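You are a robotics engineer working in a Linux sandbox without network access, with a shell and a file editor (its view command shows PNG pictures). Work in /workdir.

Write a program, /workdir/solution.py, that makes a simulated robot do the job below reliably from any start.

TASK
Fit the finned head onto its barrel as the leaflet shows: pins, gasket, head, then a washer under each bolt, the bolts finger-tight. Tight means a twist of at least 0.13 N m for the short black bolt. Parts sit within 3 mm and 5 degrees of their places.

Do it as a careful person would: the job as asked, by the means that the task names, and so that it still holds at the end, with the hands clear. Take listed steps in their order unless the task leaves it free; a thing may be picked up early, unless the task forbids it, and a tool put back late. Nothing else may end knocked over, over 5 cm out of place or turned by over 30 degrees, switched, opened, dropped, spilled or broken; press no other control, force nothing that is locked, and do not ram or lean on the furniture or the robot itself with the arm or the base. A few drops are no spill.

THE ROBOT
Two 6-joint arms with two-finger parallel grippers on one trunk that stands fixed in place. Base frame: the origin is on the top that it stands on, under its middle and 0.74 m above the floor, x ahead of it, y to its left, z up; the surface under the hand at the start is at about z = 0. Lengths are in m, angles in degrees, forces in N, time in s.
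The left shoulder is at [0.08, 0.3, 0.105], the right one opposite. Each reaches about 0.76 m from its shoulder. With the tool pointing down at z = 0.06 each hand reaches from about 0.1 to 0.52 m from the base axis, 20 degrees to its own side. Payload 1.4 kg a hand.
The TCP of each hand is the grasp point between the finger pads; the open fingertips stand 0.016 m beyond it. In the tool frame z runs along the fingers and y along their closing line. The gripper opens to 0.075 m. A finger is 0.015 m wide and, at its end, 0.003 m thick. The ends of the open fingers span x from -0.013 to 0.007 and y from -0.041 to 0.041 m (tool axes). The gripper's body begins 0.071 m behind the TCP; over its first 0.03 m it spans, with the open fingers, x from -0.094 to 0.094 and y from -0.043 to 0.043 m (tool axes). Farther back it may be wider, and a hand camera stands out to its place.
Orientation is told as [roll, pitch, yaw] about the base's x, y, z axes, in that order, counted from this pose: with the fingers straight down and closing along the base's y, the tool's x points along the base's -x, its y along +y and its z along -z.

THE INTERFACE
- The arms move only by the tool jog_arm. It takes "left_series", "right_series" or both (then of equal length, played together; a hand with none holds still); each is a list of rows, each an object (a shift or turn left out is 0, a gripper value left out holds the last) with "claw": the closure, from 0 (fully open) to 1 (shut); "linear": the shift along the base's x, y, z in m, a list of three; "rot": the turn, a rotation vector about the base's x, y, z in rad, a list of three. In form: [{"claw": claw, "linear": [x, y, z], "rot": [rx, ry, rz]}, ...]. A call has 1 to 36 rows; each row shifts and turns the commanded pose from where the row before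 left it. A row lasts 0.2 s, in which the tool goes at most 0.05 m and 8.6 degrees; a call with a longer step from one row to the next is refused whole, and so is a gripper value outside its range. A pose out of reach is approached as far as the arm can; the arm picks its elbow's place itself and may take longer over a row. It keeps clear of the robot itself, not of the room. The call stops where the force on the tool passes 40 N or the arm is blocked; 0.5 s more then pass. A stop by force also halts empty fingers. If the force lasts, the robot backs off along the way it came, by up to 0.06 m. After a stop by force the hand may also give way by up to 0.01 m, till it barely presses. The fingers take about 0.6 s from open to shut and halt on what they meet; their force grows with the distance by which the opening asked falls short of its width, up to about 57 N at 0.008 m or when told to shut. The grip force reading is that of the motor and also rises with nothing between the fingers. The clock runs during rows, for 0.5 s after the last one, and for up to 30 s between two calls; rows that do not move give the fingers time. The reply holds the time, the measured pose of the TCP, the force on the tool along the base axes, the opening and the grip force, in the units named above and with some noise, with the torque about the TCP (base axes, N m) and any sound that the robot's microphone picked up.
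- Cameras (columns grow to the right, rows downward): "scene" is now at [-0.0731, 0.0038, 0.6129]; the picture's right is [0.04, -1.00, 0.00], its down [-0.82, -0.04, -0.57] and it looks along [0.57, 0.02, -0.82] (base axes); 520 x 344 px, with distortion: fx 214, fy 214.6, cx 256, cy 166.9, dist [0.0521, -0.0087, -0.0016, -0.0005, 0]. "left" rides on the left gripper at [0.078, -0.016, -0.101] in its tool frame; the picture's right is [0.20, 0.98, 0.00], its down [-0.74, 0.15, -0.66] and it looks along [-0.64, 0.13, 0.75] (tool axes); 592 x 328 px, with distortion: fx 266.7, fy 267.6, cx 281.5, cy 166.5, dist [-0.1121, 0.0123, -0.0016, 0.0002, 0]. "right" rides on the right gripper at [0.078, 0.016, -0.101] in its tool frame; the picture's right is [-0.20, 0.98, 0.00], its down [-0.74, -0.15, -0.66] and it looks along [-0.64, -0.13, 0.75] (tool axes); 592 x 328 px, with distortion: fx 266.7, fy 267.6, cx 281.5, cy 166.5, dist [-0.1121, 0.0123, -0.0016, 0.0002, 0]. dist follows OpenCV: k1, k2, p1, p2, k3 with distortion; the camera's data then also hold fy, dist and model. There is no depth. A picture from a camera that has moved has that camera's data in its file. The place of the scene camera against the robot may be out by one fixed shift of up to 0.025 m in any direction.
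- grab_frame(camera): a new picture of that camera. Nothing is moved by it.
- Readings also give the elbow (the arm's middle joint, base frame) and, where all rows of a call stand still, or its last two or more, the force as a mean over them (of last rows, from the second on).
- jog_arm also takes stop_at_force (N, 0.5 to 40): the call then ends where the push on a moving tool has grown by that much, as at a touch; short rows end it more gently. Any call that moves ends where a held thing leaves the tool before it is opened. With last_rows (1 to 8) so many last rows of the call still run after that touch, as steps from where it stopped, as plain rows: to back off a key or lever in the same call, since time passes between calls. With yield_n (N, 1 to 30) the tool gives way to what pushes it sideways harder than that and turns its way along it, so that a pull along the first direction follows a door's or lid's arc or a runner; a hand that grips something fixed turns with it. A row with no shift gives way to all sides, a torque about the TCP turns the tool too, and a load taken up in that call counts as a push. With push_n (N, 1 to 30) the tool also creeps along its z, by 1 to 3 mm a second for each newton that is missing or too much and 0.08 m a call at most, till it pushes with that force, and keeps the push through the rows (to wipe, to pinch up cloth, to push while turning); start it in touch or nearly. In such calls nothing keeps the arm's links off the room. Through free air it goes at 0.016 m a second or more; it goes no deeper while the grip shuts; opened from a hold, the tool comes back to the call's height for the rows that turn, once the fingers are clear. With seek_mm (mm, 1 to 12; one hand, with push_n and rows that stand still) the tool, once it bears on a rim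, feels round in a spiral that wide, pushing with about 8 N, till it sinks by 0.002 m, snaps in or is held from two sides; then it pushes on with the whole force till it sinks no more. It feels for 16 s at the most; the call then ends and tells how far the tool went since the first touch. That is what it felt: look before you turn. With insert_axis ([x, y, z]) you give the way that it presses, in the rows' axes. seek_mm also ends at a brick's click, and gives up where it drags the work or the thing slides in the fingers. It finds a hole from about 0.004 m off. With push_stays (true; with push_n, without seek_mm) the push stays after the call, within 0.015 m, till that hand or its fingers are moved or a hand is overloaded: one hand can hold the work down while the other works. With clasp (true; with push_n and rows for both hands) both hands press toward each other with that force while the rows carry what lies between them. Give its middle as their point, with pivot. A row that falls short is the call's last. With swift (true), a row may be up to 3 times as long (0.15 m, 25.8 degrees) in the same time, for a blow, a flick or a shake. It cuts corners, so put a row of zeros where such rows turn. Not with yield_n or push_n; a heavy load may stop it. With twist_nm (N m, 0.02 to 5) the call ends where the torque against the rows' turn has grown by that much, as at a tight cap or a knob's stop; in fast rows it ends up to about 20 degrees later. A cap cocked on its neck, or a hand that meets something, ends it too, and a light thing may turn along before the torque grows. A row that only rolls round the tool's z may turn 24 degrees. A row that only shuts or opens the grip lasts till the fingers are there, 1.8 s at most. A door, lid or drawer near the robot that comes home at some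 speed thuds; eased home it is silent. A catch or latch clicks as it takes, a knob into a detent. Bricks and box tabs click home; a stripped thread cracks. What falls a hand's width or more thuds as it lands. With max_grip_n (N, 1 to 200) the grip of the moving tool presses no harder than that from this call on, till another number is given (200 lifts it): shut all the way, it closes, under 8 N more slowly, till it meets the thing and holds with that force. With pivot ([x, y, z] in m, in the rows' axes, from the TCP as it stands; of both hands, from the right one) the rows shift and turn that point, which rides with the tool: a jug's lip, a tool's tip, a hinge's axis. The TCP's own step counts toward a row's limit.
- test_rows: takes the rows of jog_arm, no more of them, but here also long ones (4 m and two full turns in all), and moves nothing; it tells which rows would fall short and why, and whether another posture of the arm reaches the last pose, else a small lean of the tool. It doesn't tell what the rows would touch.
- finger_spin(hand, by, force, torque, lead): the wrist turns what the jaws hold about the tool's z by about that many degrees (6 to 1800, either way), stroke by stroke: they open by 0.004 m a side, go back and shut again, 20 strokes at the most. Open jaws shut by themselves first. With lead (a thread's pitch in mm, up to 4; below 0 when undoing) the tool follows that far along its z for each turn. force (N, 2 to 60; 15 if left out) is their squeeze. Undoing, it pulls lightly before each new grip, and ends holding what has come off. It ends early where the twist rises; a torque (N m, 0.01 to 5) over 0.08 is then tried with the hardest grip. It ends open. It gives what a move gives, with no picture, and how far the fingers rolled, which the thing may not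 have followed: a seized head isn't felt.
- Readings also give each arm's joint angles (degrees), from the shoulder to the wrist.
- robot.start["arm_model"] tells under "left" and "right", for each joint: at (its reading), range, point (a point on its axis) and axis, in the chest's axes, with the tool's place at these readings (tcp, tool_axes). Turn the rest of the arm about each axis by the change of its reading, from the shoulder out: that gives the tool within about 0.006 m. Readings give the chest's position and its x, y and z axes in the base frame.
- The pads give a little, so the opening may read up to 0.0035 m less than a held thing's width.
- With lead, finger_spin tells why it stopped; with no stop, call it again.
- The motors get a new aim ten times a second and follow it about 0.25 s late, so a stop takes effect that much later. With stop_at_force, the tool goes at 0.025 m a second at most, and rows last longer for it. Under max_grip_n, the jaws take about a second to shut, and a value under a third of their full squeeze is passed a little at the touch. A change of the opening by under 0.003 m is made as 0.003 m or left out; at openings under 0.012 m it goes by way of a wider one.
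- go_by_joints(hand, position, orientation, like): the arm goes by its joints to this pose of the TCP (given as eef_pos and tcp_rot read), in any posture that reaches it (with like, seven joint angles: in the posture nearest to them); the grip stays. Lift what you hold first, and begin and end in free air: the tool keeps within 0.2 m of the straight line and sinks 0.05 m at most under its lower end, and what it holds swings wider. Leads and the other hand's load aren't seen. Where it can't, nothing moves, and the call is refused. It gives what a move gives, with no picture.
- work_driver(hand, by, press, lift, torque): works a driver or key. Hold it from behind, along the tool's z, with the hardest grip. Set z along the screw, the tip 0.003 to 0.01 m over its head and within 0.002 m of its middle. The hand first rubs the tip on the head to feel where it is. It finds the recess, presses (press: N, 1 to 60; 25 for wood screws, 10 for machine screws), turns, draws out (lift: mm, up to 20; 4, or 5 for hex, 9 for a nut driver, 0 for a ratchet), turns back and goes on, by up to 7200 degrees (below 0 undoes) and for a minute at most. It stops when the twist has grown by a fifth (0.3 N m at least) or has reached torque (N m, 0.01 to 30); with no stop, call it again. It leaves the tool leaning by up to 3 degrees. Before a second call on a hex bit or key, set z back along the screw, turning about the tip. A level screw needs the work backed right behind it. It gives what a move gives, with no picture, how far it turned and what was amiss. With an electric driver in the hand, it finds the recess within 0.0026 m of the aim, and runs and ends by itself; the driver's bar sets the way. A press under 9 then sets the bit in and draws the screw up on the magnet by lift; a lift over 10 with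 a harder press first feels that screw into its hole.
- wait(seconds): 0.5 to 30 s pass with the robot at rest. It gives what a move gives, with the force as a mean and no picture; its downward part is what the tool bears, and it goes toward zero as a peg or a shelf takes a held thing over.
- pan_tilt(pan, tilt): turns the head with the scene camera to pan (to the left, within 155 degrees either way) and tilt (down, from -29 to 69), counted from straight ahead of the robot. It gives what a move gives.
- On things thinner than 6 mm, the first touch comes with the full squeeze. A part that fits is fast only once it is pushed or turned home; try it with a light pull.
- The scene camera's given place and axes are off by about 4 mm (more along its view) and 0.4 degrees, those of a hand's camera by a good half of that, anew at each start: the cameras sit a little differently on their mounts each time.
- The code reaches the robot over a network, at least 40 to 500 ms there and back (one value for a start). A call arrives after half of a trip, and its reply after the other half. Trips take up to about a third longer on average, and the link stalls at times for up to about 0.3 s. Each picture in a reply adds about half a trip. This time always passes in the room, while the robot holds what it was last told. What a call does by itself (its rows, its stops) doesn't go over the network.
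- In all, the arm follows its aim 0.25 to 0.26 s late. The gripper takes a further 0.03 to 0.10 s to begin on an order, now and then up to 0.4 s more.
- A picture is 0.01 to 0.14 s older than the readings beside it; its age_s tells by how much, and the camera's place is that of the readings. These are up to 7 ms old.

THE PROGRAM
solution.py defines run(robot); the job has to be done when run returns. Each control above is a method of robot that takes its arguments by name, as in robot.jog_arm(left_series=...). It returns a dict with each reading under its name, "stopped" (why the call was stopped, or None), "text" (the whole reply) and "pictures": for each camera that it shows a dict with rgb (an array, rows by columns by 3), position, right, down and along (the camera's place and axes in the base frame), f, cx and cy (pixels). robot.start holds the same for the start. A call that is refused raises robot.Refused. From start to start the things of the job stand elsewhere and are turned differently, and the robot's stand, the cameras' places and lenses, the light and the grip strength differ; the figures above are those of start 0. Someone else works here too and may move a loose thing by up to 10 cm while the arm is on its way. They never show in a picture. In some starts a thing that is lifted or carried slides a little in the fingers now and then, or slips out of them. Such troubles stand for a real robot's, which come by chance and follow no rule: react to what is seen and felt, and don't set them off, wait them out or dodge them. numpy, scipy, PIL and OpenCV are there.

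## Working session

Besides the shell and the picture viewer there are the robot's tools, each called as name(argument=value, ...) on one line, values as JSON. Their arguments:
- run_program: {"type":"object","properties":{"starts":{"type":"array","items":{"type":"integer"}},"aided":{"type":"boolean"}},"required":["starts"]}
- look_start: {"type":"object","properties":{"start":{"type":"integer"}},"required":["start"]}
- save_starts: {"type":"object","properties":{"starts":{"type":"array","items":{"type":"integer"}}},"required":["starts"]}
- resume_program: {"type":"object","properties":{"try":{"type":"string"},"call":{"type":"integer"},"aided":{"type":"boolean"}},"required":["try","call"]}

Start 0 reads:
time_s: 0.0
left_eef_pos: [0.3969, 0.2941, 0.1177]
left_tcp_rot: [-0.6, 0.3, 0.2]
left_wrist_force: [0.2, -0.6, 0.4]
left_wrist_torque: [-0.05, 0.01, -0.03]
left_gripper_width: 0.075
left_gripper_force: 0.1
left_joint angles: [0.6, 24.8, 0.0, 76.0, 79.5, 89.4, 0.8]
left_elbow: [0.1911, 0.2988, 0.3449]
right_eef_pos: [0.3973, -0.2941, 0.1252]
right_tcp_rot: [0.7, 0.7, -0.3]
right_wrist_force: [-0.7, -0.3, 0.7]
right_wrist_torque: [0.02, -0.03, 0.02]
right_gripper_width: 0.075
right_gripper_force: 0.0
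right_joint angles: [0.5, 25.3, 0.0, 73.6, 81.7, 89.2, 0.8]
right_elbow: [0.1929, -0.2991, 0.3439]
chest position: [0.0001, -0.0001, 0.1049]
chest axes: [[1.0, 0.0, 0.0], [0.0, 1.0, 0.0], [0.0, 0.0, 1.0]]
head pan, tilt: [2.5, 55.1]
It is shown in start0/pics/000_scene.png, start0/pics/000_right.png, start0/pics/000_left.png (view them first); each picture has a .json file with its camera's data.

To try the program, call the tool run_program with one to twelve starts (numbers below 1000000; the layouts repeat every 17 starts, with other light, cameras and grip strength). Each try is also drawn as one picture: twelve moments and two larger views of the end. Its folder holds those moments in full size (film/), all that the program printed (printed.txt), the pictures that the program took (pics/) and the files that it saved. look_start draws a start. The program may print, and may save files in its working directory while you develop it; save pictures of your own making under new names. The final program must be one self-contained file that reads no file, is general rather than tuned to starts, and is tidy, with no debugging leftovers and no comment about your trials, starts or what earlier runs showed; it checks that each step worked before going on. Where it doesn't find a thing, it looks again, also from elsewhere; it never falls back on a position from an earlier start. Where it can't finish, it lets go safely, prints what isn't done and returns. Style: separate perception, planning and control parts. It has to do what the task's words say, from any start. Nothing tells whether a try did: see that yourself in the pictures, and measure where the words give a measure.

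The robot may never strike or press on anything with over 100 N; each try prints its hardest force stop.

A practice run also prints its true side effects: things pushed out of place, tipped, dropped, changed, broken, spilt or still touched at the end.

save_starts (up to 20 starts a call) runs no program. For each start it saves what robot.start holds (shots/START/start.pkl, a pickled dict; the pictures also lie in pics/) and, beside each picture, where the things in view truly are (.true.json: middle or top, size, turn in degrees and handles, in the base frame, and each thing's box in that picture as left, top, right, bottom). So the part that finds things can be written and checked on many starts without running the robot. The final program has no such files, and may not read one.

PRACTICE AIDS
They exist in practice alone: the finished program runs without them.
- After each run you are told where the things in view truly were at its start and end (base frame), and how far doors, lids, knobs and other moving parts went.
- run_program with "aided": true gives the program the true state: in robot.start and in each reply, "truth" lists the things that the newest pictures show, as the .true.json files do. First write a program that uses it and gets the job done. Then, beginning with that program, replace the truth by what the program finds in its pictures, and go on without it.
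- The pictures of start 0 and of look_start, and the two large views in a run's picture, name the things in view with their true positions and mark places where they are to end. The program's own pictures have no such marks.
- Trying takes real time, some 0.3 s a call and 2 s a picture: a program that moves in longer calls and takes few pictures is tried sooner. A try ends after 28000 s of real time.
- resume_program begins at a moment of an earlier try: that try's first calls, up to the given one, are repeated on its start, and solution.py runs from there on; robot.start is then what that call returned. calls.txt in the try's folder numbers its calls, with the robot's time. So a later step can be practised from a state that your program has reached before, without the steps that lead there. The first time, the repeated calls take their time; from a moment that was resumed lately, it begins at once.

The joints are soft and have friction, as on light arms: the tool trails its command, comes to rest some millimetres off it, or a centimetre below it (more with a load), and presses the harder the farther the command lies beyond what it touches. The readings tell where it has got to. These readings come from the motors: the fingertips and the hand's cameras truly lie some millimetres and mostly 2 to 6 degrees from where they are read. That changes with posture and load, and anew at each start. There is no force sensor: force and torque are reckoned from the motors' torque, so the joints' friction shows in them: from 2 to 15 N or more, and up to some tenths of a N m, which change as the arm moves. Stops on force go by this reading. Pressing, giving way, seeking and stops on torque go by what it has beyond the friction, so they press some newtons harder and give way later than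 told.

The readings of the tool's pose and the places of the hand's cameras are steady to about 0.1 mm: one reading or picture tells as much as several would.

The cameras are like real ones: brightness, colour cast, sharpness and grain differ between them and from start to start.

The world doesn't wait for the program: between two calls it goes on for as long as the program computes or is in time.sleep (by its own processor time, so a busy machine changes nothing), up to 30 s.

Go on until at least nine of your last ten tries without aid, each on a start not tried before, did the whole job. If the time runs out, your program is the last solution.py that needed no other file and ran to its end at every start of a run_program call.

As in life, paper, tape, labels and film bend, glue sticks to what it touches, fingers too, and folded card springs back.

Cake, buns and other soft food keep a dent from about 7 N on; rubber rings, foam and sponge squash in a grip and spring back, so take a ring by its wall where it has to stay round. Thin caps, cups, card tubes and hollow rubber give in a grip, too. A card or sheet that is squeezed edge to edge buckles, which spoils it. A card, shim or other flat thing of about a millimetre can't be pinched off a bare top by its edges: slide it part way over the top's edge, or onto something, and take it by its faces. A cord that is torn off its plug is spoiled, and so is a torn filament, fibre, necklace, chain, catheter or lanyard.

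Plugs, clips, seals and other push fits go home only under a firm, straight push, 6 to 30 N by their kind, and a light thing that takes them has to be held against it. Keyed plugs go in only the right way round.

```bash
cd /workdir; ls -laR . | head -60; nproc; free -g; python3 -c "import numpy, scipy, cv2, PIL; print(numpy.__version__, scipy.__version__, cv2.__version__, PIL.__version__)"; python3 --version; pip list 2>/dev/null
```

```text
.:
total 16
drwxr-xr-x  4 agent agent 4096 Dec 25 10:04 .
drwxr-xr-x 22 root  root  4096 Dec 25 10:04 ..
drwxr-xr-x  2 agent agent 4096 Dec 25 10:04 pics
drwxr-xr-x  3 agent agent 4096 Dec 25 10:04 start0

./pics:
total 8
drwxr-xr-x 2 agent agent 4096 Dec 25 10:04 .
drwxr-xr-x 4 agent agent 4096 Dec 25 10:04 ..

./start0:
total 12
drwxr-xr-x 3 agent agent 4096 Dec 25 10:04 .
drwxr-xr-x 4 agent agent 4096 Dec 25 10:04 ..
drwxr-xr-x 2 agent agent 4096 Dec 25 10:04 pics

./start0/pics:
total 868
drwxr-xr-x 2 agent agent   4096 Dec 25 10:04 .
drwxr-xr-x 3 agent agent   4096 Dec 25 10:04 ..
-rw-r--r-- 1 agent agent    278 Jan  1  1970 000_left.json
-rw-r--r-- 1 agent agent 280547 Jan  1  1970 000_left.png
-rw-r--r-- 1 agent agent    279 Jan  1  1970 000_right.json
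-rw-r--r-- 1 agent agent 282177 Jan  1  1970 000_right.png
-rw-r--r-- 1 agent agent    279 Jan  1  1970 000_scene.json
-rw-r--r-- 1 agent agent 303064 Jan  1  1970 000_scene.png
2
               total        used        free      shared  buff/cache   available
Mem:               3           0           3           0           0           3
Swap:              0           0           0
2.3.5 1.16.1 4.12.0 12.3.0
Python 3.13.15
```

View /workdir/start0/pics/000_scene.png

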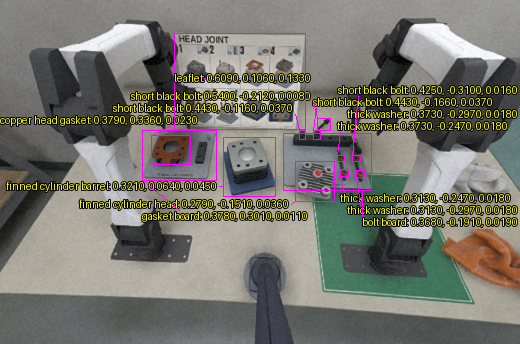

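View /workdir/start0/pics/000_right.png

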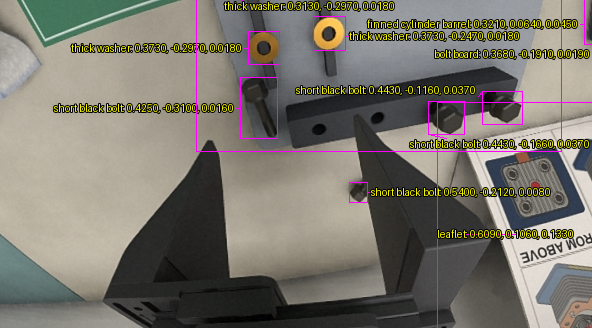

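View /workdir/start0/pics/000_left.png

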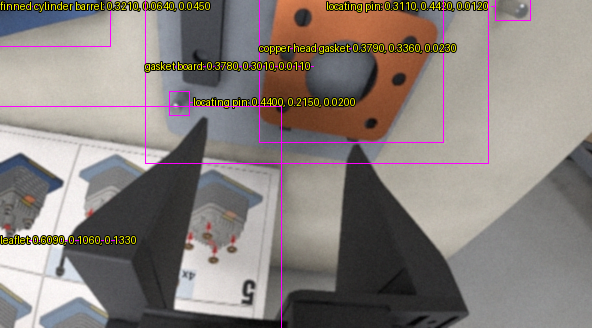

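save_starts(starts=[0,1,2,3,4,5,6,7,8,9,10,11,12,13,14,15,16])

```text
shots/0: start.pkl, pics/000_scene.true.json, pics/000_right.true.json, pics/000_left.true.json
shots/1: start.pkl, pics/000_scene.true.json, pics/000_right.true.json, pics/000_left.true.json
shots/2: start.pkl, pics/000_scene.true.json, pics/000_right.true.json, pics/000_left.true.json
shots/3: start.pkl, pics/000_scene.true.json, pics/000_right.true.json, pics/000_left.true.json
shots/4: start.pkl, pics/000_scene.true.json, pics/000_right.true.json, pics/000_left.true.json
shots/5: start.pkl, pics/000_scene.true.json, pics/000_right.true.json, pics/000_left.true.json
shots/6: start.pkl, pics/000_scene.true.json, pics/000_right.true.json, pics/000_left.true.json
shots/7: start.pkl, pics/000_scene.true.json, pics/000_right.true.json, pics/000_left.true.json
shots/8: start.pkl, pics/000_scene.true.json, pics/000_right.true.json, pics/000_left.true.json
shots/9: start.pkl, pics/000_scene.true.json, pics/000_right.true.json, pics/000_left.true.json
shots/10: start.pkl, pics/000_scene.true.json, pics/000_right.true.json, pics/000_left.true.json
shots/11: start.pkl, pics/000_scene.true.json, pics/000_right.true.json, pics/000_left.true.json
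shots/12: start.pkl, pics/000_scene.true.json, pics/000_right.true.json, pics/000_left.true.json
shots/13: start.pkl, pics/000_scene.true.json, pics/000_right.true.json, pics/000_left.true.json
shots/14: start.pkl, pics/000_scene.true.json, pics/000_right.true.json, pics/000_left.true.json
shots/15: start.pkl, pics/000_scene.true.json, pics/000_right.true.json, pics/000_left.true.json
shots/16: start.pkl, pics/000_scene.true.json, pics/000_right.true.json, pics/000_left.true.json
```

```bash
cd /workdir; cat start0/pics/*.json; ls -R shots | head -40
```

```text
{"position": [0.3195, 0.2785, 0.2184], "right": [-0.2082, 0.9781, -0.0083], "down": [0.7412, 0.1633, 0.6511], "along": [0.6382, 0.1294, -0.7589], "f": 266.7, "cx": 281.5, "cy": 166.5, "fy": 267.6, "dist": [-0.1121, 0.0123, -0.0016, 0.0002, 0], "model": "radial", "age_s": 0.026}{"position": [0.3211, -0.2795, 0.2264], "right": [0.2069, 0.9783, 0.0108], "down": [0.7457, -0.1648, 0.6456], "along": [0.6334, -0.1255, -0.7636], "f": 266.7, "cx": 281.5, "cy": 166.5, "fy": 267.6, "dist": [-0.1121, 0.0123, -0.0016, 0.0002, 0], "model": "radial", "age_s": 0.034}{"position": [-0.0731, 0.0038, 0.6129], "right": [0.0435, -0.9991, 0.0], "down": [-0.8197, -0.0357, -0.5717], "along": [0.5711, 0.0249, -0.8205], "f": 214.0, "cx": 256.0, "cy": 166.9, "fy": 214.6, "dist": [0.0521, -0.0087, -0.0016, -0.0005, 0], "model": "radial", "age_s": 0.046}shots:
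0
1
10
11
12
13
14
15
16
2
3
4
5
6
7
8
9

shots/0:
pics
start.pkl

shots/0/pics:
000_left.json
000_left.png
000_left.true.json
000_right.json
000_right.png
000_right.true.json
000_scene.json
000_scene.png
000_scene.true.json

shots/1:
pics
start.pkl

shots/1/pics:
000_left.json
```

```bash
cd /workdir; cat shots/0/pics/000_scene.true.json; echo; cat shots/0/pics/000_left.true.json; echo; cat shots/0/pics/000_right.true.json; python3 -c "
import pickle
s=pickle.load(open('shots/0/start.pkl','rb'))
for k,v in s.items():
    if k=='pictures':
        for c,p in v.items(): print(c,{a:(b if a!='rgb' else b.shape) for a,b in p.items()})
    else: print(k,':',v)
"
```

```text
{"time_s": 0.0, "things": [{"name": "finned cylinder barrel", "centre": [0.321, 0.064, 0.045], "size": [0.17, 0.144, 0.09], "yaw": -163.0, "tilt": 0, "foot_top_z": [0.0, 0.09], "box": [223, 137, 275, 196]}, {"name": "locating pin", "centre": [0.311, 0.442, 0.012], "size": [0.01, 0.01, 0.024], "yaw": -25.0, "tilt": 0, "foot_top_z": [0.0, 0.024]}, {"name": "locating pin", "centre": [0.44, 0.215, 0.02], "size": [0.01, 0.01, 0.024], "yaw": 163.0, "tilt": 0, "foot_top_z": [0.008, 0.032]}, {"name": "copper head gasket", "centre": [0.379, 0.336, 0.023], "size": [0.112, 0.126, 0.002], "yaw": -89.0, "tilt": 0, "foot_top_z": [0.022, 0.024], "box": [151, 135, 190, 164]}, {"name": "finned cylinder head", "centre": [0.279, -0.151, 0.036], "size": [0.112, 0.104, 0.055], "yaw": 166.0, "tilt": 0, "foot_top_z": [0.008, 0.063], "box": [295, 161, 334, 201]}, {"name": "thick washer", "centre": [0.313, -0.247, 0.018], "size": [0.023, 0.023, 0.004], "yaw": -90.0, "tilt": 0, "foot_top_z": [0.016, 0.02], "box": [340, 169, 348, 176]}, {"name": "thick washer", "centre": [0.313, -0.297, 0.018], "size": [0.023, 0.023, 0.004], "yaw":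 -90.0, "tilt": 0, "foot_top_z": [0.016, 0.02], "box": [356, 170, 364, 177]}, {"name": "thick washer", "centre": [0.373, -0.247, 0.018], "size": [0.023, 0.023, 0.004], "yaw": -90.0, "tilt": 0, "foot_top_z": [0.016, 0.02], "box": [337, 155, 344, 161]}, {"name": "thick washer", "centre": [0.373, -0.297, 0.018], "size": [0.023, 0.023, 0.004], "yaw": -90.0, "tilt": 0, "foot_top_z": [0.016, 0.02], "box": [352, 155, 360, 161]}, {"name": "short black bolt", "centre": [0.443, -0.116, 0.037], "size": [0.021, 0.021, 0.058], "yaw": -90.0, "tilt": 0, "foot_top_z": [0.008, 0.066], "box": [299, 130, 305, 139]}, {"name": "short black bolt", "centre": [0.443, -0.166, 0.037], "size": [0.021, 0.021, 0.058], "yaw": -90.0, "tilt": 0, "foot_top_z": [0.008, 0.066], "box": [313, 130, 320, 139]}, {"name": "short black bolt", "centre": [0.425, -0.31, 0.016], "size": [0.021, 0.021, 0.058], "yaw": 56.0, "tilt": 83, "foot_top_z": [0.001, 0.032], "box": [353, 141, 363, 155]}, {"name": "short black bolt", "centre": [0.54, -0.212, 0.008], "size": [0.021, 0.021, 0.058], "yaw": 44.0, "tilt": 83, "foot_top_z": [-0.008, 0.025], "box": [317, 118, 330, 130]}, {"name": "gasket board", "centre": [0.378, 0.301, 0.011], "size": [0.21, 0.21, 0.022], "yaw": -89.0, "tilt": 0, "foot_top_z": [0.0, 0.022], "box": [142, 130, 216, 180]}, {"name": "bolt board", "centre": [0.368, -0.191, 0.019], "size": [0.27, 0.21, 0.038], "yaw": -90.0, "tilt": 0, "foot_top_z": [0.0, 0.038], "box": [283, 133, 371, 190]}, {"name": "leaflet", "centre": [0.609, 0.106, 0.133], "size": [0.42, 0.193, 0.265], "yaw": -89.0, "tilt": 0, "foot_top_z": [0.0, 0.265], "box": [174, 33, 305, 129]}]}
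{"time_s": 0.0, "things": [{"name": "finned cylinder barrel", "centre": [0.321, 0.064, 0.045], "size": [0.17, 0.144, 0.09], "yaw": -163.0, "tilt": 0, "foot_top_z": [0.0, 0.09], "box": [-36, -30, 110, 46]}, {"name": "locating pin", "centre": [0.311, 0.442, 0.012], "size": [0.01, 0.01, 0.024], "yaw": -25.0, "tilt": 0, "foot_top_z": [0.0, 0.024], "box": [495, -5, 530, 20]}, {"name": "locating pin", "centre": [0.44, 0.215, 0.02], "size": [0.01, 0.01, 0.024], "yaw": 163.0, "tilt": 0, "foot_top_z": [0.008, 0.032], "box": [169, 91, 189, 115]}, {"name": "copper head gasket", "centre": [0.379, 0.336, 0.023], "size": [0.112, 0.126, 0.002], "yaw": -89.0, "tilt": 0, "foot_top_z": [0.022, 0.024], "box": [259, -41, 443, 142]}, {"name": "finned cylinder head", "centre": [0.279, -0.151, 0.036], "size": [0.112, 0.104, 0.055], "yaw": 166.0, "tilt": 0, "foot_top_z": [0.008, 0.063]}, {"name": "thick washer", "centre": [0.313, -0.247, 0.018], "size": [0.023, 0.023, 0.004], "yaw": -90.0, "tilt": 0, "foot_top_z": [0.016, 0.02]}, {"name": "thick washer", "centre": [0.313, -0.297, 0.018], "size": [0.023, 0.023, 0.004], "yaw": -90.0, "tilt": 0, "foot_top_z": [0.016, 0.02]}, {"name": "thick washer", "centre": [0.373, -0.247, 0.018], "size": [0.023, 0.023, 0.004], "yaw": -90.0, "tilt": 0, "foot_top_z": [0.016, 0.02]}, {"name": "thick washer", "centre": [0.373, -0.297, 0.018], "size": [0.023, 0.023, 0.004], "yaw": -90.0, "tilt": 0, "foot_top_z": [0.016, 0.02]}, {"name": "short black bolt", "centre": [0.443, -0.116, 0.037], "size": [0.021, 0.021, 0.058], "yaw": -90.0, "tilt": 0, "foot_top_z": [0.008, 0.066]}, {"name": "short black bolt", "centre": [0.443, -0.166, 0.037], "size": [0.021, 0.021, 0.058], "yaw": -90.0, "tilt": 0, "foot_top_z": [0.008, 0.066]}, {"name": "short black bolt", "centre": [0.425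, -0.31, 0.016], "size": [0.021, 0.021, 0.058], "yaw": 56.0, "tilt": 83, "foot_top_z": [0.001, 0.032]}, {"name": "short black bolt", "centre": [0.54, -0.212, 0.008], "size": [0.021, 0.021, 0.058], "yaw": 44.0, "tilt": 83, "foot_top_z": [-0.008, 0.025]}, {"name": "gasket board", "centre": [0.378, 0.301, 0.011], "size": [0.21, 0.21, 0.022], "yaw": -89.0, "tilt": 0, "foot_top_z": [0.0, 0.022], "box": [145, -35, 488, 163]}, {"name": "bolt board", "centre": [0.368, -0.191, 0.019], "size": [0.27, 0.21, 0.038], "yaw": -90.0, "tilt": 0, "foot_top_z": [0.0, 0.038]}, {"name": "leaflet", "centre": [0.609, 0.106, 0.133], "size": [0.42, 0.193, 0.265], "yaw": -89.0, "tilt": 0, "foot_top_z": [0.0, 0.265], "box": [-41, 106, 281, 372]}]}
{"time_s": 0.0, "things": [{"name": "finned cylinder barrel", "centre": [0.321, 0.064, 0.045], "size": [0.17, 0.144, 0.09], "yaw": -163.0, "tilt": 0, "foot_top_z": [0.0, 0.09], "box": [584, -1, 600, 44]}, {"name": "locating pin", "centre": [0.311, 0.442, 0.012], "size": [0.01, 0.01, 0.024], "yaw": -25.0, "tilt": 0, "foot_top_z": [0.0, 0.024]}, {"name": "locating pin", "centre": [0.44, 0.215, 0.02], "size": [0.01, 0.01, 0.024], "yaw": 163.0, "tilt": 0, "foot_top_z": [0.008, 0.032]}, {"name": "copper head gasket", "centre": [0.379, 0.336, 0.023], "size": [0.112, 0.126, 0.002], "yaw": -89.0, "tilt": 0, "foot_top_z": [0.022, 0.024]}, {"name": "finned cylinder head", "centre": [0.279, -0.151, 0.036], "size": [0.112, 0.104, 0.055], "yaw": 166.0, "tilt": 0, "foot_top_z": [0.008, 0.063]}, {"name": "thick washer", "centre": [0.313, -0.247, 0.018], "size": [0.023, 0.023, 0.004], "yaw": -90.0, "tilt": 0, "foot_top_z": [0.016, 0.02]}, {"name": "thick washer", "centre": [0.313, -0.297, 0.018], "size": [0.023, 0.023, 0.004], "yaw": -90.0, "tilt": 0, "foot_top_z": [0.016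, 0.02], "box": [224, -41, 260, -22]}, {"name": "thick washer", "centre": [0.373, -0.247, 0.018], "size": [0.023, 0.023, 0.004], "yaw": -90.0, "tilt": 0, "foot_top_z": [0.016, 0.02], "box": [313, 16, 345, 50]}, {"name": "thick washer", "centre": [0.373, -0.297, 0.018], "size": [0.023, 0.023, 0.004], "yaw": -90.0, "tilt": 0, "foot_top_z": [0.016, 0.02], "box": [248, 31, 279, 64]}, {"name": "short black bolt", "centre": [0.443, -0.116, 0.037], "size": [0.021, 0.021, 0.058], "yaw": -90.0, "tilt": 0, "foot_top_z": [0.008, 0.066], "box": [482, 91, 522, 124]}, {"name": "short black bolt", "centre": [0.443, -0.166, 0.037], "size": [0.021, 0.021, 0.058], "yaw": -90.0, "tilt": 0, "foot_top_z": [0.008, 0.066], "box": [428, 101, 464, 134]}, {"name": "short black bolt", "centre": [0.425, -0.31, 0.016], "size": [0.021, 0.021, 0.058], "yaw": 56.0, "tilt": 83, "foot_top_z": [0.001, 0.032], "box": [240, 77, 277, 138]}, {"name": "short black bolt", "centre": [0.54, -0.212, 0.008], "size": [0.021, 0.021, 0.058], "yaw": 44.0, "tilt": 83, "foot_top_z": [-0.008, 0.025], "box": [349, 182, 367, 202]}, {"name": "gasket board", "centre": [0.378, 0.301, 0.011], "size": [0.21, 0.21, 0.022], "yaw": -89.0, "tilt": 0, "foot_top_z": [0.0, 0.022]}, {"name": "bolt board", "centre": [0.368, -0.191, 0.019], "size": [0.27, 0.21, 0.038], "yaw": -90.0, "tilt": 0, "foot_top_z": [0.0, 0.038], "box": [196, -39, 561, 151]}, {"name": "leaflet", "centre": [0.609, 0.106, 0.133], "size": [0.42, 0.193, 0.265], "yaw": -89.0, "tilt": 0, "foot_top_z": [0.0, 0.265], "box": [437, 102, 605, 363]}]}stopped : None
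text : time_s: 0.0
left_eef_pos: [0.3969, 0.2941, 0.1177]
left_tcp_rot: [-0.6, 0.3, 0.2]
left_wrist_force: [0.2, -0.6, 0.4]
left_wrist_torque: [-0.05, 0.01, -0.03]
left_gripper_width: 0.075
left_gripper_force: 0.1
left_joint angles: [0.6, 24.8, 0.0, 76.0, 79.5, 89.4, 0.8]
left_elbow: [0.1911, 0.2988, 0.3449]
right_eef_pos: [0.3973, -0.2941, 0.1252]
right_tcp_rot: [0.7, 0.7, -0.3]
right_wrist_force: [-0.7, -0.3, 0.7]
right_wrist_torque: [0.02, -0.03, 0.02]
right_gripper_width: 0.075
right_gripper_force: 0.0
right_joint angles: [0.5, 25.3, 0.0, 73.6, 81.7, 89.2, 0.8]
right_elbow: [0.1929, -0.2991, 0.3439]
chest position: [0.0001, -0.0001, 0.1049]
chest axes: [[1.0, 0.0, 0.0], [0.0, 1.0, 0.0], [0.0, 0.0, 1.0]]
head pan, tilt: [2.5, 55.1]
time_s : 0.0
left_eef_pos : [0.3969, 0.2941, 0.1177]
left_tcp_rot : [-0.6, 0.3, 0.2]
left_wrist_force : [0.2, -0.6, 0.4]
left_wrist_torque : [-0.05, 0.01, -0.03]
left_gripper_width : 0.075
left_gripper_force : 0.1
left_joint angles : [0.6, 24.8, 0.0, 76.0, 79.5, 89.4, 0.8]
left_elbow : [0.1911, 0.2988, 0.3449]
right_eef_pos : [0.3973, -0.2941, 0.1252]
right_tcp_rot : [0.7, 0.7, -0.3]
right_wrist_force : [-0.7, -0.3, 0.7]
right_wrist_torque : [0.02, -0.03, 0.02]
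right_gripper_width : 0.075
right_gripper_force : 0.0
right_joint angles : [0.5, 25.3, 0.0, 73.6, 81.7, 89.2, 0.8]
right_elbow : [0.1929, -0.2991, 0.3439]
chest position : [0.0001, -0.0001, 0.1049]
chest axes : [[1.0, 0.0, 0.0], [0.0, 1.0, 0.0], [0.0, 0.0, 1.0]]
head pan, tilt : [2.5, 55.1]
scene {'position': array([-0.0731,  0.0038,  0.6129]), 'right': array([ 0.0435, -0.9991,  0.    ]), 'down': array([-0.8197, -0.0357, -0.5717]), 'along': array([ 0.5711,  0.0249, -0.8205]), 'f': 214.0, 'cx': 256.0, 'cy': 166.9, 'fy': 214.6, 'dist': array([ 0.0521, -0.0087, -0.0016, -0.0005,  0.    ]), 'model': 'radial', 'age_s': 0.046, 'rgb': (344, 520, 3)}
right {'position': array([ 0.3211, -0.2795,  0.2264]), 'right': array([0.2069, 0.9783, 0.0108]), 'down': array([ 0.7457, -0.1648,  0.6456]), 'along': array([ 0.6334, -0.1255, -0.7636]), 'f': 266.7, 'cx': 281.5, 'cy': 166.5, 'fy': 267.6, 'dist': array([-0.1121,  0.0123, -0.0016,  0.0002,  0.    ]), 'model': 'radial', 'age_s': 0.034, 'rgb': (328, 592, 3)}
left {'position': array([0.3195, 0.2785, 0.2184]), 'right': array([-0.2082,  0.9781, -0.0083]), 'down': array([0.7412, 0.1633, 0.6511]), 'along': array([ 0.6382,  0.1294, -0.7589]), 'f': 266.7, 'cx': 281.5, 'cy': 166.5, 'fy': 267.6, 'dist': array([-0.1121,  0.0123, -0.0016,  0.0002,  0.    ]), 'model': 'radial', 'age_s': 0.026, 'rgb': (328, 592, 3)}
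arm_model : {'left': {'at': [0.6, 24.76, 0.0, 76.05, 79.52, 89.42, 0.84], 'range': [[-148.0, 173.0], [-88.0, 118.0], [0.0, 0.0], [2.0, 175.0], [-88.0, 88.0], [2.0, 178.0], [-118.0, 118.0]], 'point': [[0.06, 0.3, -0.0409], [0.08, 0.2998, 0.0], [0.08, 0.2998, 0.0], [0.1906, 0.2986, 0.2398], [0.4424, 0.296, 0.2528], [0.4815, 0.2956, 0.1785], [0.4418, 0.2957, 0.1435]], 'axis': [[0.0, 0.0, -1.0], [0.0104, 0.9999, 0.0], [0.0, 0.0, 0.0], [0.0104, 0.9999, 0.0], [0.0104, 0.9999, 0.0], [0.9999, -0.0104, -0.0057], [0.0059, 0.0101, 0.9999]], 'slides': [False, False, False, False, False, False, False], 'tcp': [0.397, 0.2941, 0.0127], 'tool_axes': [[-1.0, -0.0042, 0.0059], [-0.0043, 0.9999, -0.0101], [-0.0059, -0.0101, -0.9999]]}, 'right': {'at': [0.49, 25.34, 0.0, 73.6, 81.75, 89.24, 0.77], 'range': [[-148.0, 173.0], [-88.0, 118.0], [0.0, 0.0], [2.0, 175.0], [-88.0, 88.0], [2.0, 178.0], [-118.0, 118.0]], 'point': [[0.06, -0.3, -0.0409], [0.08, -0.2998, 0.0], [0.08, -0.2998, 0.0], [0.193, -0.2988, 0.2386], [0.4443, -0.2967, 0.2598], [0.4829, -0.2964, 0.1854], [0.443, -0.2962, 0.1505]], 'axis': [[0.0, 0.0, 1.0], [-0.0086, 1.0, 0.0], [0.0, 0.0, 0.0], [-0.0086, 1.0, 0.0], [-0.0086, 1.0, 0.0], [-0.9999, -0.0086, 0.012], [-0.0121, 0.0131, -0.9998]], 'slides': [False, False, False, False, False, False, False], 'tcp': [0.3974, -0.2943, 0.0201], 'tool_axes': [[-0.9999, 0.0047, 0.0122], [0.0049, 0.9999, 0.013], [-0.0121, 0.0131, -0.9998]]}}
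```

```bash
cd /workdir; mkdir -p v; python3 -c "
import cv2,numpy as np
im=cv2.imread('shots/0/pics/000_scene.png')
cv2.imwrite('v/a.png',cv2.resize(im[20:220,130:390],None,fx=5,fy=5,interpolation=cv2.INTER_CUBIC))
ims=[cv2.imread(f'shots/{i}/pics/000_scene.png') for i in range(17)]
ims.append(np.zeros_like(ims[0]))
cv2.imwrite('v/b.png',np.vstack([np.hstack(ims[i*3:i*3+3]) for i in range(3)]))
cv2.imwrite('v/c.png',np.vstack([np.hstack(ims[i*3:i*3+3]) for i in range(3,6)]))
"
```

```text
(no output)
```

View /workdir/v/a.png

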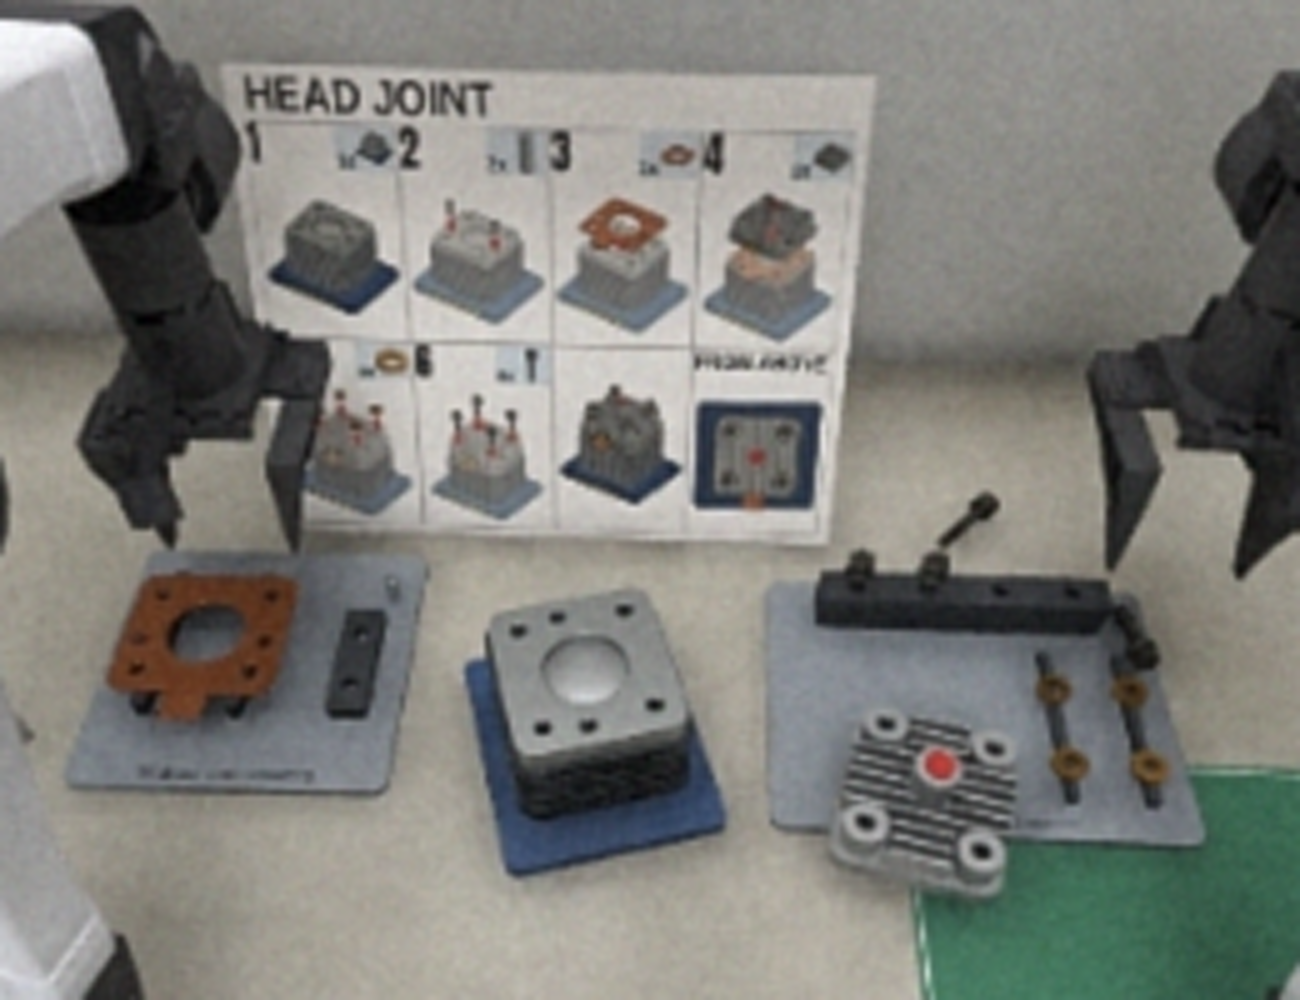

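View /workdir/v/b.png

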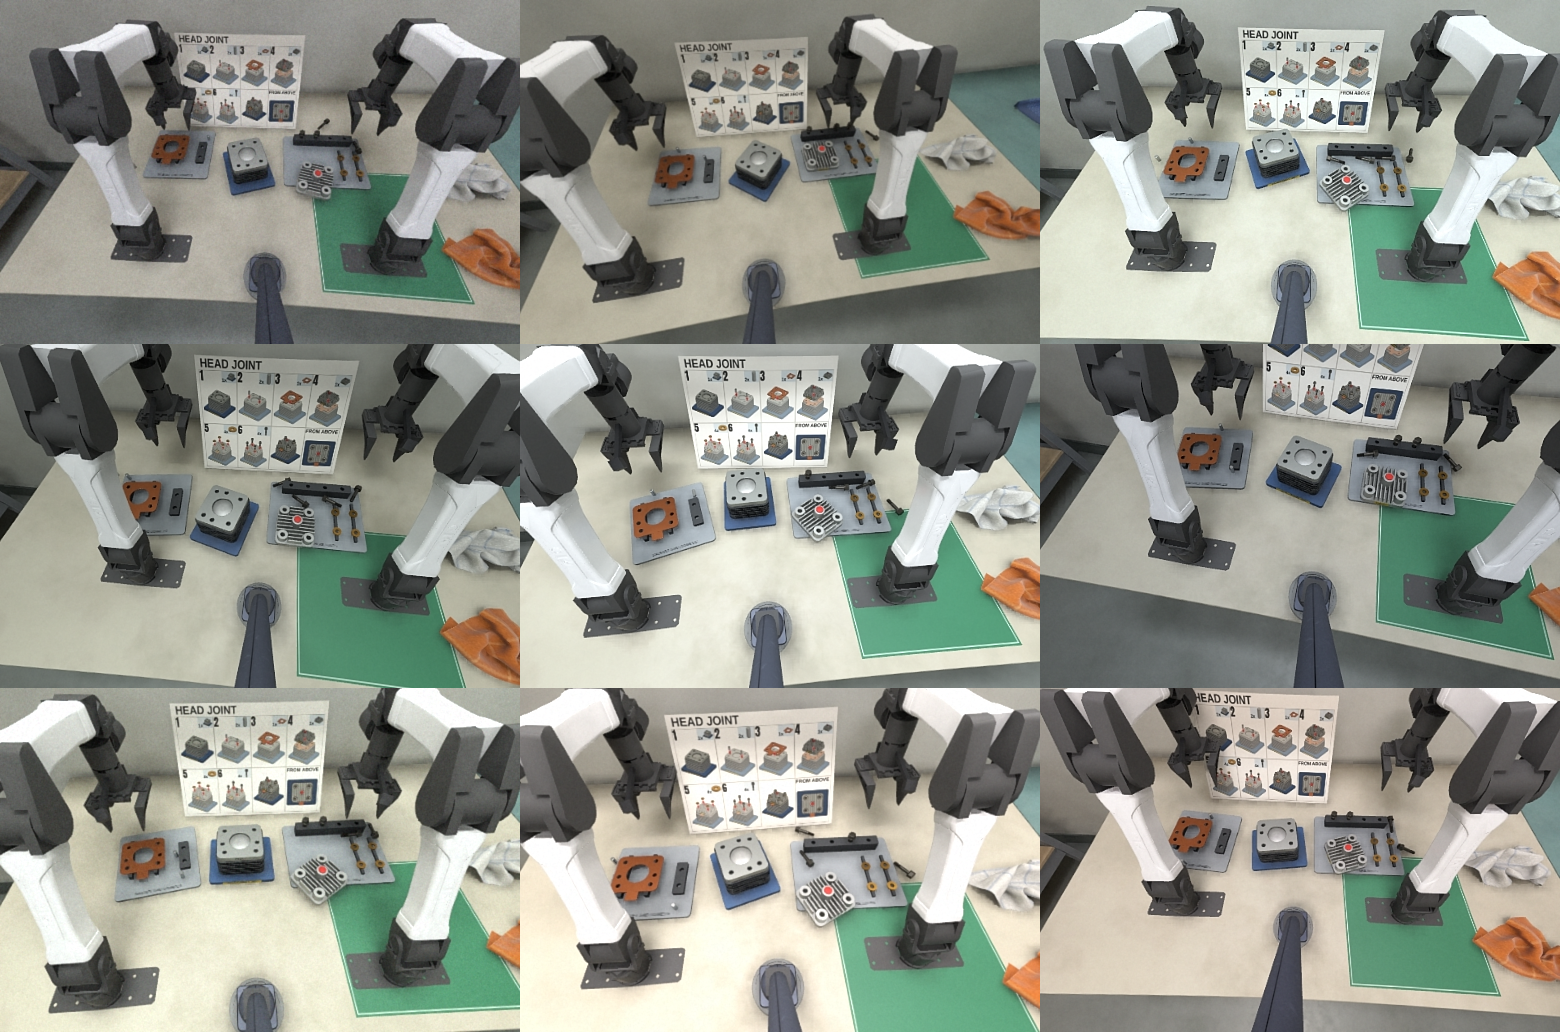

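View /workdir/v/c.png

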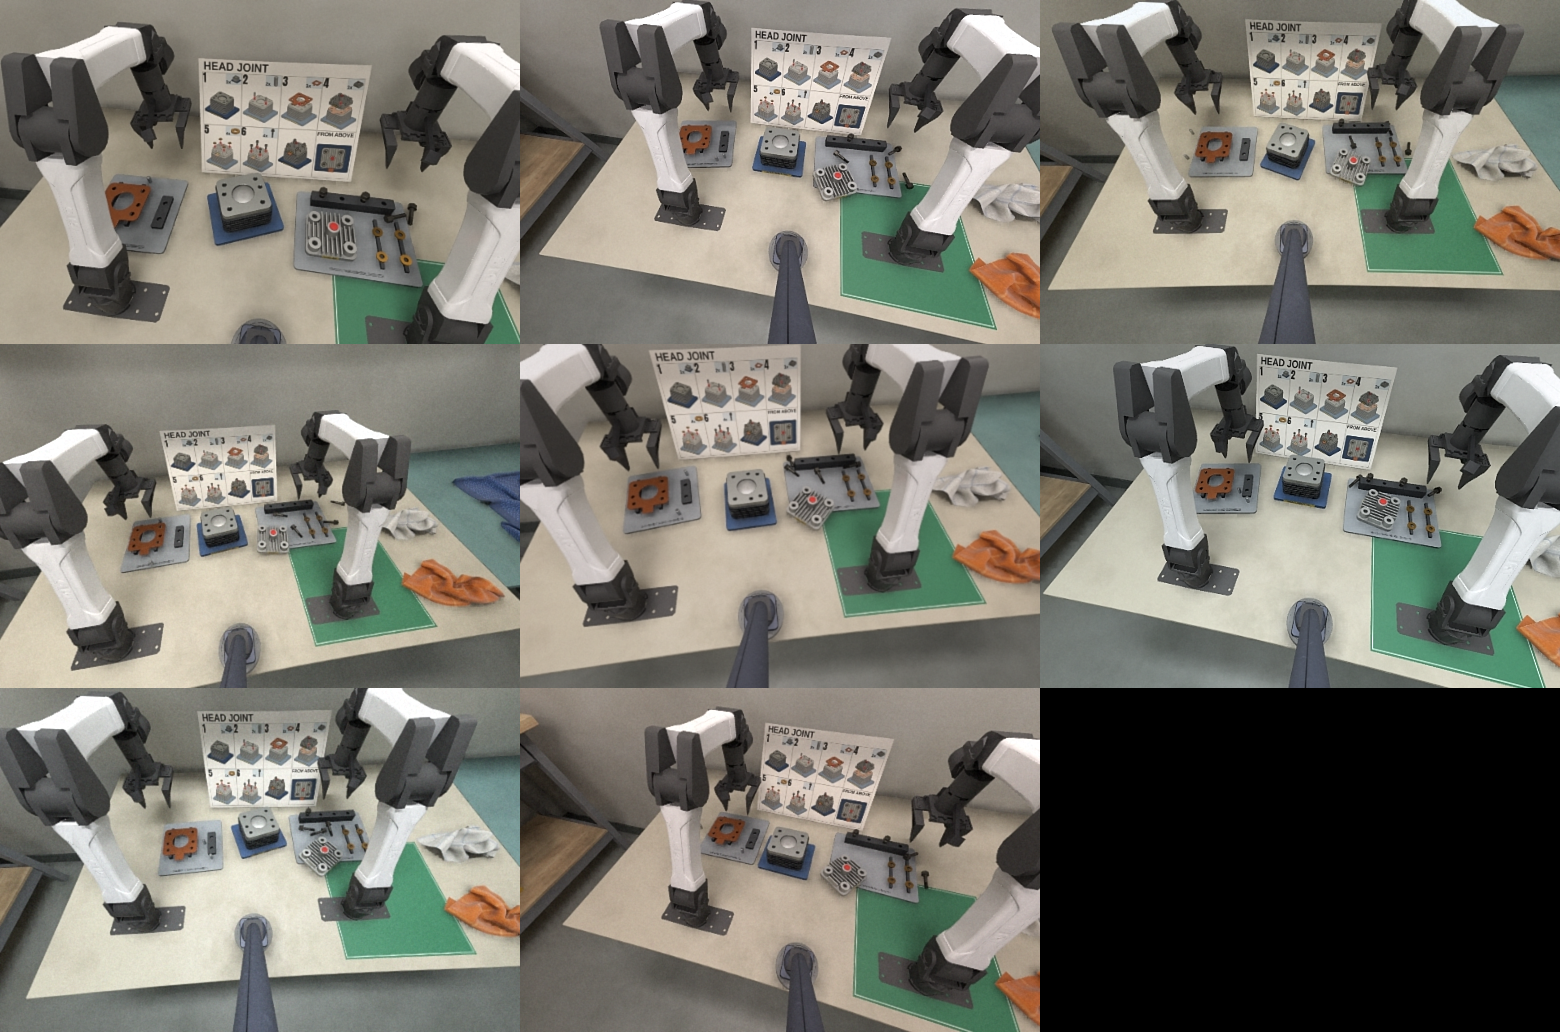

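```bash
cd /workdir; python3 -c "
import json
from collections import defaultdict
D=defaultdict(list)
for i in range(17):
    t=json.load(open(f'shots/{i}/pics/000_scene.true.json'))['things']
    for o in t: D[o['name']].append((i,o))
for k,v in D.items():
    print('==',k, set(tuple(o['size']) for i,o in v))
    last=None
    for i,o in v:
        if k=='thick washer' and i==last: continue
        print(('\n%2d'%i if i!=last else ''),' ',o['centre'],int(o['yaw']),o['tilt'],end=';')
        last=i
    print()
"
```

```text
== finned cylinder barrel {(0.17, 0.144, 0.09)}

 0   [0.321, 0.064, 0.045] -163 0;
 1   [0.326, -0.023, 0.045] 143 0;
 2   [0.347, 0.069, 0.045] -68 0;
 3   [0.218, 0.115, 0.045] 164 0;
 4   [0.34, 0.033, 0.045] -178 0;
 5   [0.316, 0.07, 0.045] -106 0;
 6   [0.358, 0.019, 0.045] -90 0;
 7   [0.277, 0.073, 0.045] 18 0;
 8   [0.243, 0.057, 0.045] 97 0;
 9   [0.289, 0.075, 0.045] 112 0;
10   [0.308, 0.069, 0.045] -90 0;
11   [0.293, 0.021, 0.045] 158 0;
12   [0.358, 0.036, 0.045] -83 0;
13   [0.318, 0.015, 0.045] 3 0;
14   [0.406, 0.087, 0.045] -91 0;
15   [0.333, -0.034, 0.045] -74 0;
16   [0.325, 0.096, 0.045] 88 0;
== locating pin {(0.01, 0.01, 0.024)}

 0   [0.311, 0.442, 0.012] -25 0;   [0.44, 0.215, 0.02] 163 0;
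 1   [0.404, 0.158, 0.02] -146 0;   [0.451, 0.25, 0.02] 133 0;
 2   [0.412, 0.352, 0.02] -3 0;   [0.342, 0.435, 0.012] -156 0;
 3   [0.334, 0.435, 0.02] -13 0;   [0.349, 0.483, 0.012] 41 0;
 4   [0.385, 0.194, 0.013] -76 90;   [0.391, 0.311, 0.02] -80 0;
 5   [0.292, 0.267, 0.02] -162 0;   [0.434, 0.343, 0.02] 176 0;
 6   [0.31, 0.172, 0.02] 119 0;   [0.378, 0.196, 0.02] 69 0;
 7   [0.185, 0.234, 0.02] 34 0;   [0.328, 0.415, 0.012] -12 0;
 8   [0.177, 0.336, 0.02] 102 0;   [0.35, 0.293, 0.02] 136 0;
 9   [0.347, 0.345, 0.02] 155 0;
11   [0.381, 0.377, 0.012] -3 0;
12   [0.272, 0.261, 0.02] 72 0;   [0.449, 0.263, 0.02] -91 0;
13   [0.298, 0.217, 0.02] 74 0;   [0.445, 0.209, 0.02] 65 0;
14   [0.337, 0.283, 0.02] -155 0;   [0.307, 0.246, 0.02] -25 0;
16   [0.373, 0.444, 0.012] -118 0;
== copper head gasket {(0.112, 0.126, 0.002)}

 0   [0.379, 0.336, 0.023] -89 0;
 1   [0.36, 0.249, 0.023] -92 0;
 2   [0.319, 0.339, 0.023] -90 0;
 3   [0.255, 0.375, 0.023] -83 0;
 4   [0.296, 0.286, 0.023] -76 0;
 5   [0.331, 0.375, 0.023] -82 0;
 6   [0.367, 0.279, 0.023] -81 0;
 7   [0.269, 0.339, 0.023] -90 0;
 8   [0.272, 0.341, 0.023] -95 0;
 9   [0.26, 0.382, 0.023] -89 0;
10   [0.317, 0.382, 0.023] -80 0;
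11   [0.309, 0.279, 0.023] -89 0;
12   [0.367, 0.292, 0.023] -88 0;
13   [0.365, 0.309, 0.023] -82 0;
14   [0.348, 0.37, 0.023] -78 0;
15   [0.305, 0.237, 0.023] -87 0;
16   [0.369, 0.339, 0.023] -90 0;
== finned cylinder head {(0.112, 0.104, 0.055)}

 0   [0.279, -0.151, 0.036] 166 0;
 1   [0.354, -0.233, 0.036] -90 0;
 2   [0.258, -0.133, 0.036] 36 0;
 3   [0.216, -0.082, 0.036] -2 0;
 4   [0.264, -0.157, 0.036] 32 0;
 5   [0.313, -0.145, 0.036] -94 0;
 6   [0.277, -0.178, 0.036] 123 0;
 7   [0.187, -0.126, 0.036] 117 0;
 8   [0.223, -0.151, 0.036] -162 0;
 9   [0.248, -0.136, 0.036] -90 0;
10   [0.231, -0.118, 0.036] -66 0;
11   [0.232, -0.185, 0.036] -114 0;
12   [0.301, -0.145, 0.036] -100 0;
13   [0.274, -0.164, 0.036] -133 0;
14   [0.35, -0.154, 0.036] 164 0;
15   [0.231, -0.237, 0.036] -54 0;
16   [0.293, -0.094, 0.036] -38 0;
== thick washer {(0.023, 0.023, 0.004)}

 0   [0.313, -0.247, 0.018] -90 0;
 1   [0.318, -0.344, 0.018] -90 0;
 2   [0.263, -0.247, 0.018] -90 0;
 3   [0.213, -0.197, 0.018] -90 0;
 4   [0.26, -0.277, 0.018] -91 0;
 5   [0.313, -0.247, 0.018] -90 0;
 6   [0.313, -0.297, 0.018] -90 0;
 7   [0.213, -0.247, 0.018] -90 0;
 8   [0.213, -0.247, 0.018] -90 0;
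 9   [0.213, -0.247, 0.018] -90 0;
10   [0.263, -0.244, 0.018] -88 0;
11   [0.263, -0.297, 0.018] -90 0;
12   [0.313, -0.297, 0.018] -90 0;
13   [0.313, -0.297, 0.018] -90 0;
14   [0.313, -0.247, 0.018] -90 0;
15   [0.263, -0.347, 0.018] -90 0;
16   [0.311, -0.239, 0.018] -93 0;
== short black bolt {(0.021, 0.021, 0.058)}

 0   [0.443, -0.116, 0.037] -90 0;   [0.443, -0.166, 0.037] -90 0;   [0.425, -0.31, 0.016] 56 83;   [0.54, -0.212, 0.008] 44 83;
 1   [0.449, -0.213, 0.037] -90 0;   [0.43, -0.455, 0.008] 112 83;   [0.448, -0.313, 0.037] -90 0;   [0.448, -0.363, 0.037] -90 0;
 2   [0.363, -0.205, 0.016] 120 83;   [0.355, -0.115, 0.016] -179 83;   [0.392, -0.354, 0.008] -113 83;   [0.37, -0.269, 0.016] 36 83;
 3   [0.363, -0.039, 0.016] 115 83;   [0.306, -0.189, 0.02] 65 96;   [0.303, -0.096, 0.016] 50 83;   [0.343, -0.261, 0.016] 153 83;
 4   [0.392, -0.148, 0.037] -91 0;   [0.365, -0.323, 0.016] 105 83;   [0.286, -0.388, 0.008] -32 83;   [0.363, -0.241, 0.016] 80 83;
 5   [0.413, -0.096, 0.016] 60 83;   [0.443, -0.166, 0.037] -90 0;   [0.443, -0.216, 0.037] -90 0;   [0.428, -0.326, 0.013] -49 96;
 6   [0.443, -0.166, 0.037] -90 0;   [0.443, -0.216, 0.037] -90 0;   [0.431, -0.366, 0.016] -52 83;   [0.419, -0.3, 0.016] 3 83;
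 7   [0.308, -0.094, 0.016] 76 83;   [0.404, -0.102, 0.008] 161 83;   [0.343, -0.216, 0.037] -90 0;   [0.264, -0.346, 0.008] -44 83;
 8   [0.343, -0.116, 0.037] -90 0;   [0.343, -0.166, 0.037] -90 0;   [0.249, -0.343, 0.013] -104 72;   [0.341, -0.31, 0.016] -179 83;
 9   [0.343, -0.116, 0.037] -90 0;   [0.34, -0.34, 0.008] -117 83;   [0.343, -0.216, 0.037] -90 0;   [0.322, -0.297, 0.016] -141 83;
10   [0.387, -0.32, 0.013] -144 97;   [0.39, -0.159, 0.037] -88 0;   [0.33, -0.141, 0.016] 160 83;   [0.28, -0.347, 0.008] -68 83;
11   [0.393, -0.166, 0.037] -90 0;   [0.314, -0.401, 0.008] -4 83;   [0.337, -0.205, 0.016] 7 83;   [0.395, -0.349, 0.016] -169 83;
12   [0.41, -0.2, 0.016] -56 83;   [0.447, -0.458, 0.008] 153 83;   [0.323, -0.243, 0.016] 154 83;   [0.35, -0.385, 0.012] -97 95;
13   [0.422, -0.131, 0.016] -86 83;   [0.391, -0.217, 0.016] 145 83;   [0.466, -0.132, 0.014] 7 102;   [0.423, -0.33, 0.016] 43 83;
14   [0.443, -0.116, 0.037] -90 0;   [0.452, -0.079, 0.016] 144 83;   [0.443, -0.216, 0.037] -90 0;   [0.457, -0.326, 0.013] -47 98;
15   [0.393, -0.216, 0.037] -90 0;   [0.347, -0.213, 0.016] -99 83;   [0.341, -0.294, 0.016] -176 83;   [0.328, -0.249, 0.016] 104 83;
16   [0.447, -0.115, 0.037] -93 0;   [0.345, -0.344, 0.008] -104 83;   [0.442, -0.215, 0.037] -93 0;   [0.427, -0.307, 0.016] -34 82;
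== gasket board {(0.21, 0.21, 0.022)}

 0   [0.378, 0.301, 0.011] -89 0;
 1   [0.358, 0.215, 0.011] -92 0;
 2   [0.318, 0.304, 0.011] -90 0;
 3   [0.258, 0.34, 0.011] -83 0;
 4   [0.304, 0.252, 0.011] -76 0;
 5   [0.335, 0.34, 0.011] -82 0;
 6   [0.371, 0.244, 0.011] -81 0;
 7   [0.268, 0.304, 0.011] -90 0;
 8   [0.268, 0.306, 0.011] -95 0;
 9   [0.259, 0.347, 0.011] -89 0;
10   [0.322, 0.348, 0.011] -80 0;
11   [0.308, 0.244, 0.011] -89 0;
12   [0.367, 0.257, 0.011] -88 0;
13   [0.369, 0.275, 0.011] -82 0;
14   [0.354, 0.335, 0.011] -78 0;
15   [0.306, 0.202, 0.011] -87 0;
16   [0.368, 0.304, 0.011] -90 0;
== bolt board {(0.27, 0.21, 0.038)}

 0   [0.368, -0.191, 0.019] -90 0;
 1   [0.373, -0.288, 0.019] -90 0;
 2   [0.318, -0.191, 0.019] -90 0;
 3   [0.268, -0.141, 0.019] -90 0;
 4   [0.316, -0.222, 0.019] -91 0;
 5   [0.368, -0.191, 0.019] -90 0;
 6   [0.368, -0.241, 0.019] -90 0;
 7   [0.268, -0.191, 0.019] -90 0;
 8   [0.268, -0.191, 0.019] -90 0;
 9   [0.268, -0.191, 0.019] -90 0;
10   [0.316, -0.187, 0.019] -88 0;
11   [0.318, -0.241, 0.019] -90 0;
12   [0.368, -0.241, 0.019] -90 0;
13   [0.368, -0.241, 0.019] -90 0;
14   [0.368, -0.191, 0.019] -90 0;
15   [0.318, -0.291, 0.019] -90 0;
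16   [0.369, -0.186, 0.019] -93 0;
== leaflet {(0.42, 0.193, 0.265)}

 0   [0.609, 0.106, 0.133] -89 0;
 1   [0.607, -0.017, 0.133] -92 0;
 2   [0.58, -0.022, 0.133] -90 0;
 3   [0.511, 0.01, 0.133] -88 0;
 4   [0.569, -0.024, 0.133] -94 0;
 5   [0.629, 0.031, 0.133] -90 0;
 6   [0.625, -0.025, 0.133] -91 0;
 7   [0.521, 0.027, 0.133] -87 0;
 8   [0.533, 0.106, 0.133] -91 0;
 9   [0.511, 0.012, 0.133] -87 0;
10   [0.542, -0.002, 0.133] -89 0;
11   [0.551, -0.054, 0.133] -93 0;
12   [0.597, 0.001, 0.133] -91 0;
13   [0.617, 0.036, 0.133] -90 0;
14   [0.624, 0.081, 0.133] -90 0;
15   [0.568, -0.066, 0.133] -92 0;
16   [0.613, 0.057, 0.133] -92 0;Traceback (most recent call last):
  File "<string>", line 9, in <module>
    print('==',k, set(tuple(o['size']) for i,o in v))
                  ~~~^^^^^^^^^^^^^^^^^^^^^^^^^^^^^^^
  File "<string>", line 9, in <genexpr>
    print('==',k, set(tuple(o['size']) for i,o in v))
                            ~^^^^^^^^
KeyError: 'size'
```

look_start(start=1)

```text
time_s: 0.0
left_eef_pos: [0.3966, 0.2934, 0.117]
left_tcp_rot: [-0.8, 0.4, 0.3]
left_wrist_force: [0.4, -0.8, 0.6]
left_wrist_torque: [0.04, 0.0, 0.06]
left_gripper_width: 0.075
left_gripper_force: 0.0
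left_joint angles: [0.6, 24.7, 0.0, 76.3, 79.4, 89.2, 0.9]
left_elbow: [0.19, 0.2988, 0.345]
right_eef_pos: [0.398, -0.2944, 0.1245]
right_tcp_rot: [0.5, 0.6, -0.2]
right_wrist_force: [-0.3, 0.5, 0.2]
right_wrist_torque: [-0.01, 0.01, 0.02]
right_gripper_width: 0.075
right_gripper_force: 0.1
right_joint angles: [0.6, 25.3, 0.0, 73.7, 81.5, 89.5, 0.8]
right_elbow: [0.1928, -0.2991, 0.344]
chest position: [0.0002, 0.0001, 0.105]
chest axes: [[1.0, 0.0, 0.0], [0.0, 1.0, 0.0], [0.0, 0.0, 1.0]]
head pan, tilt: [-8.3, 55.4]
pictures: runs/002_start1/pics/000_scene.png, runs/002_start1/pics/000_right.png, runs/002_start1/pics/000_left.png
```

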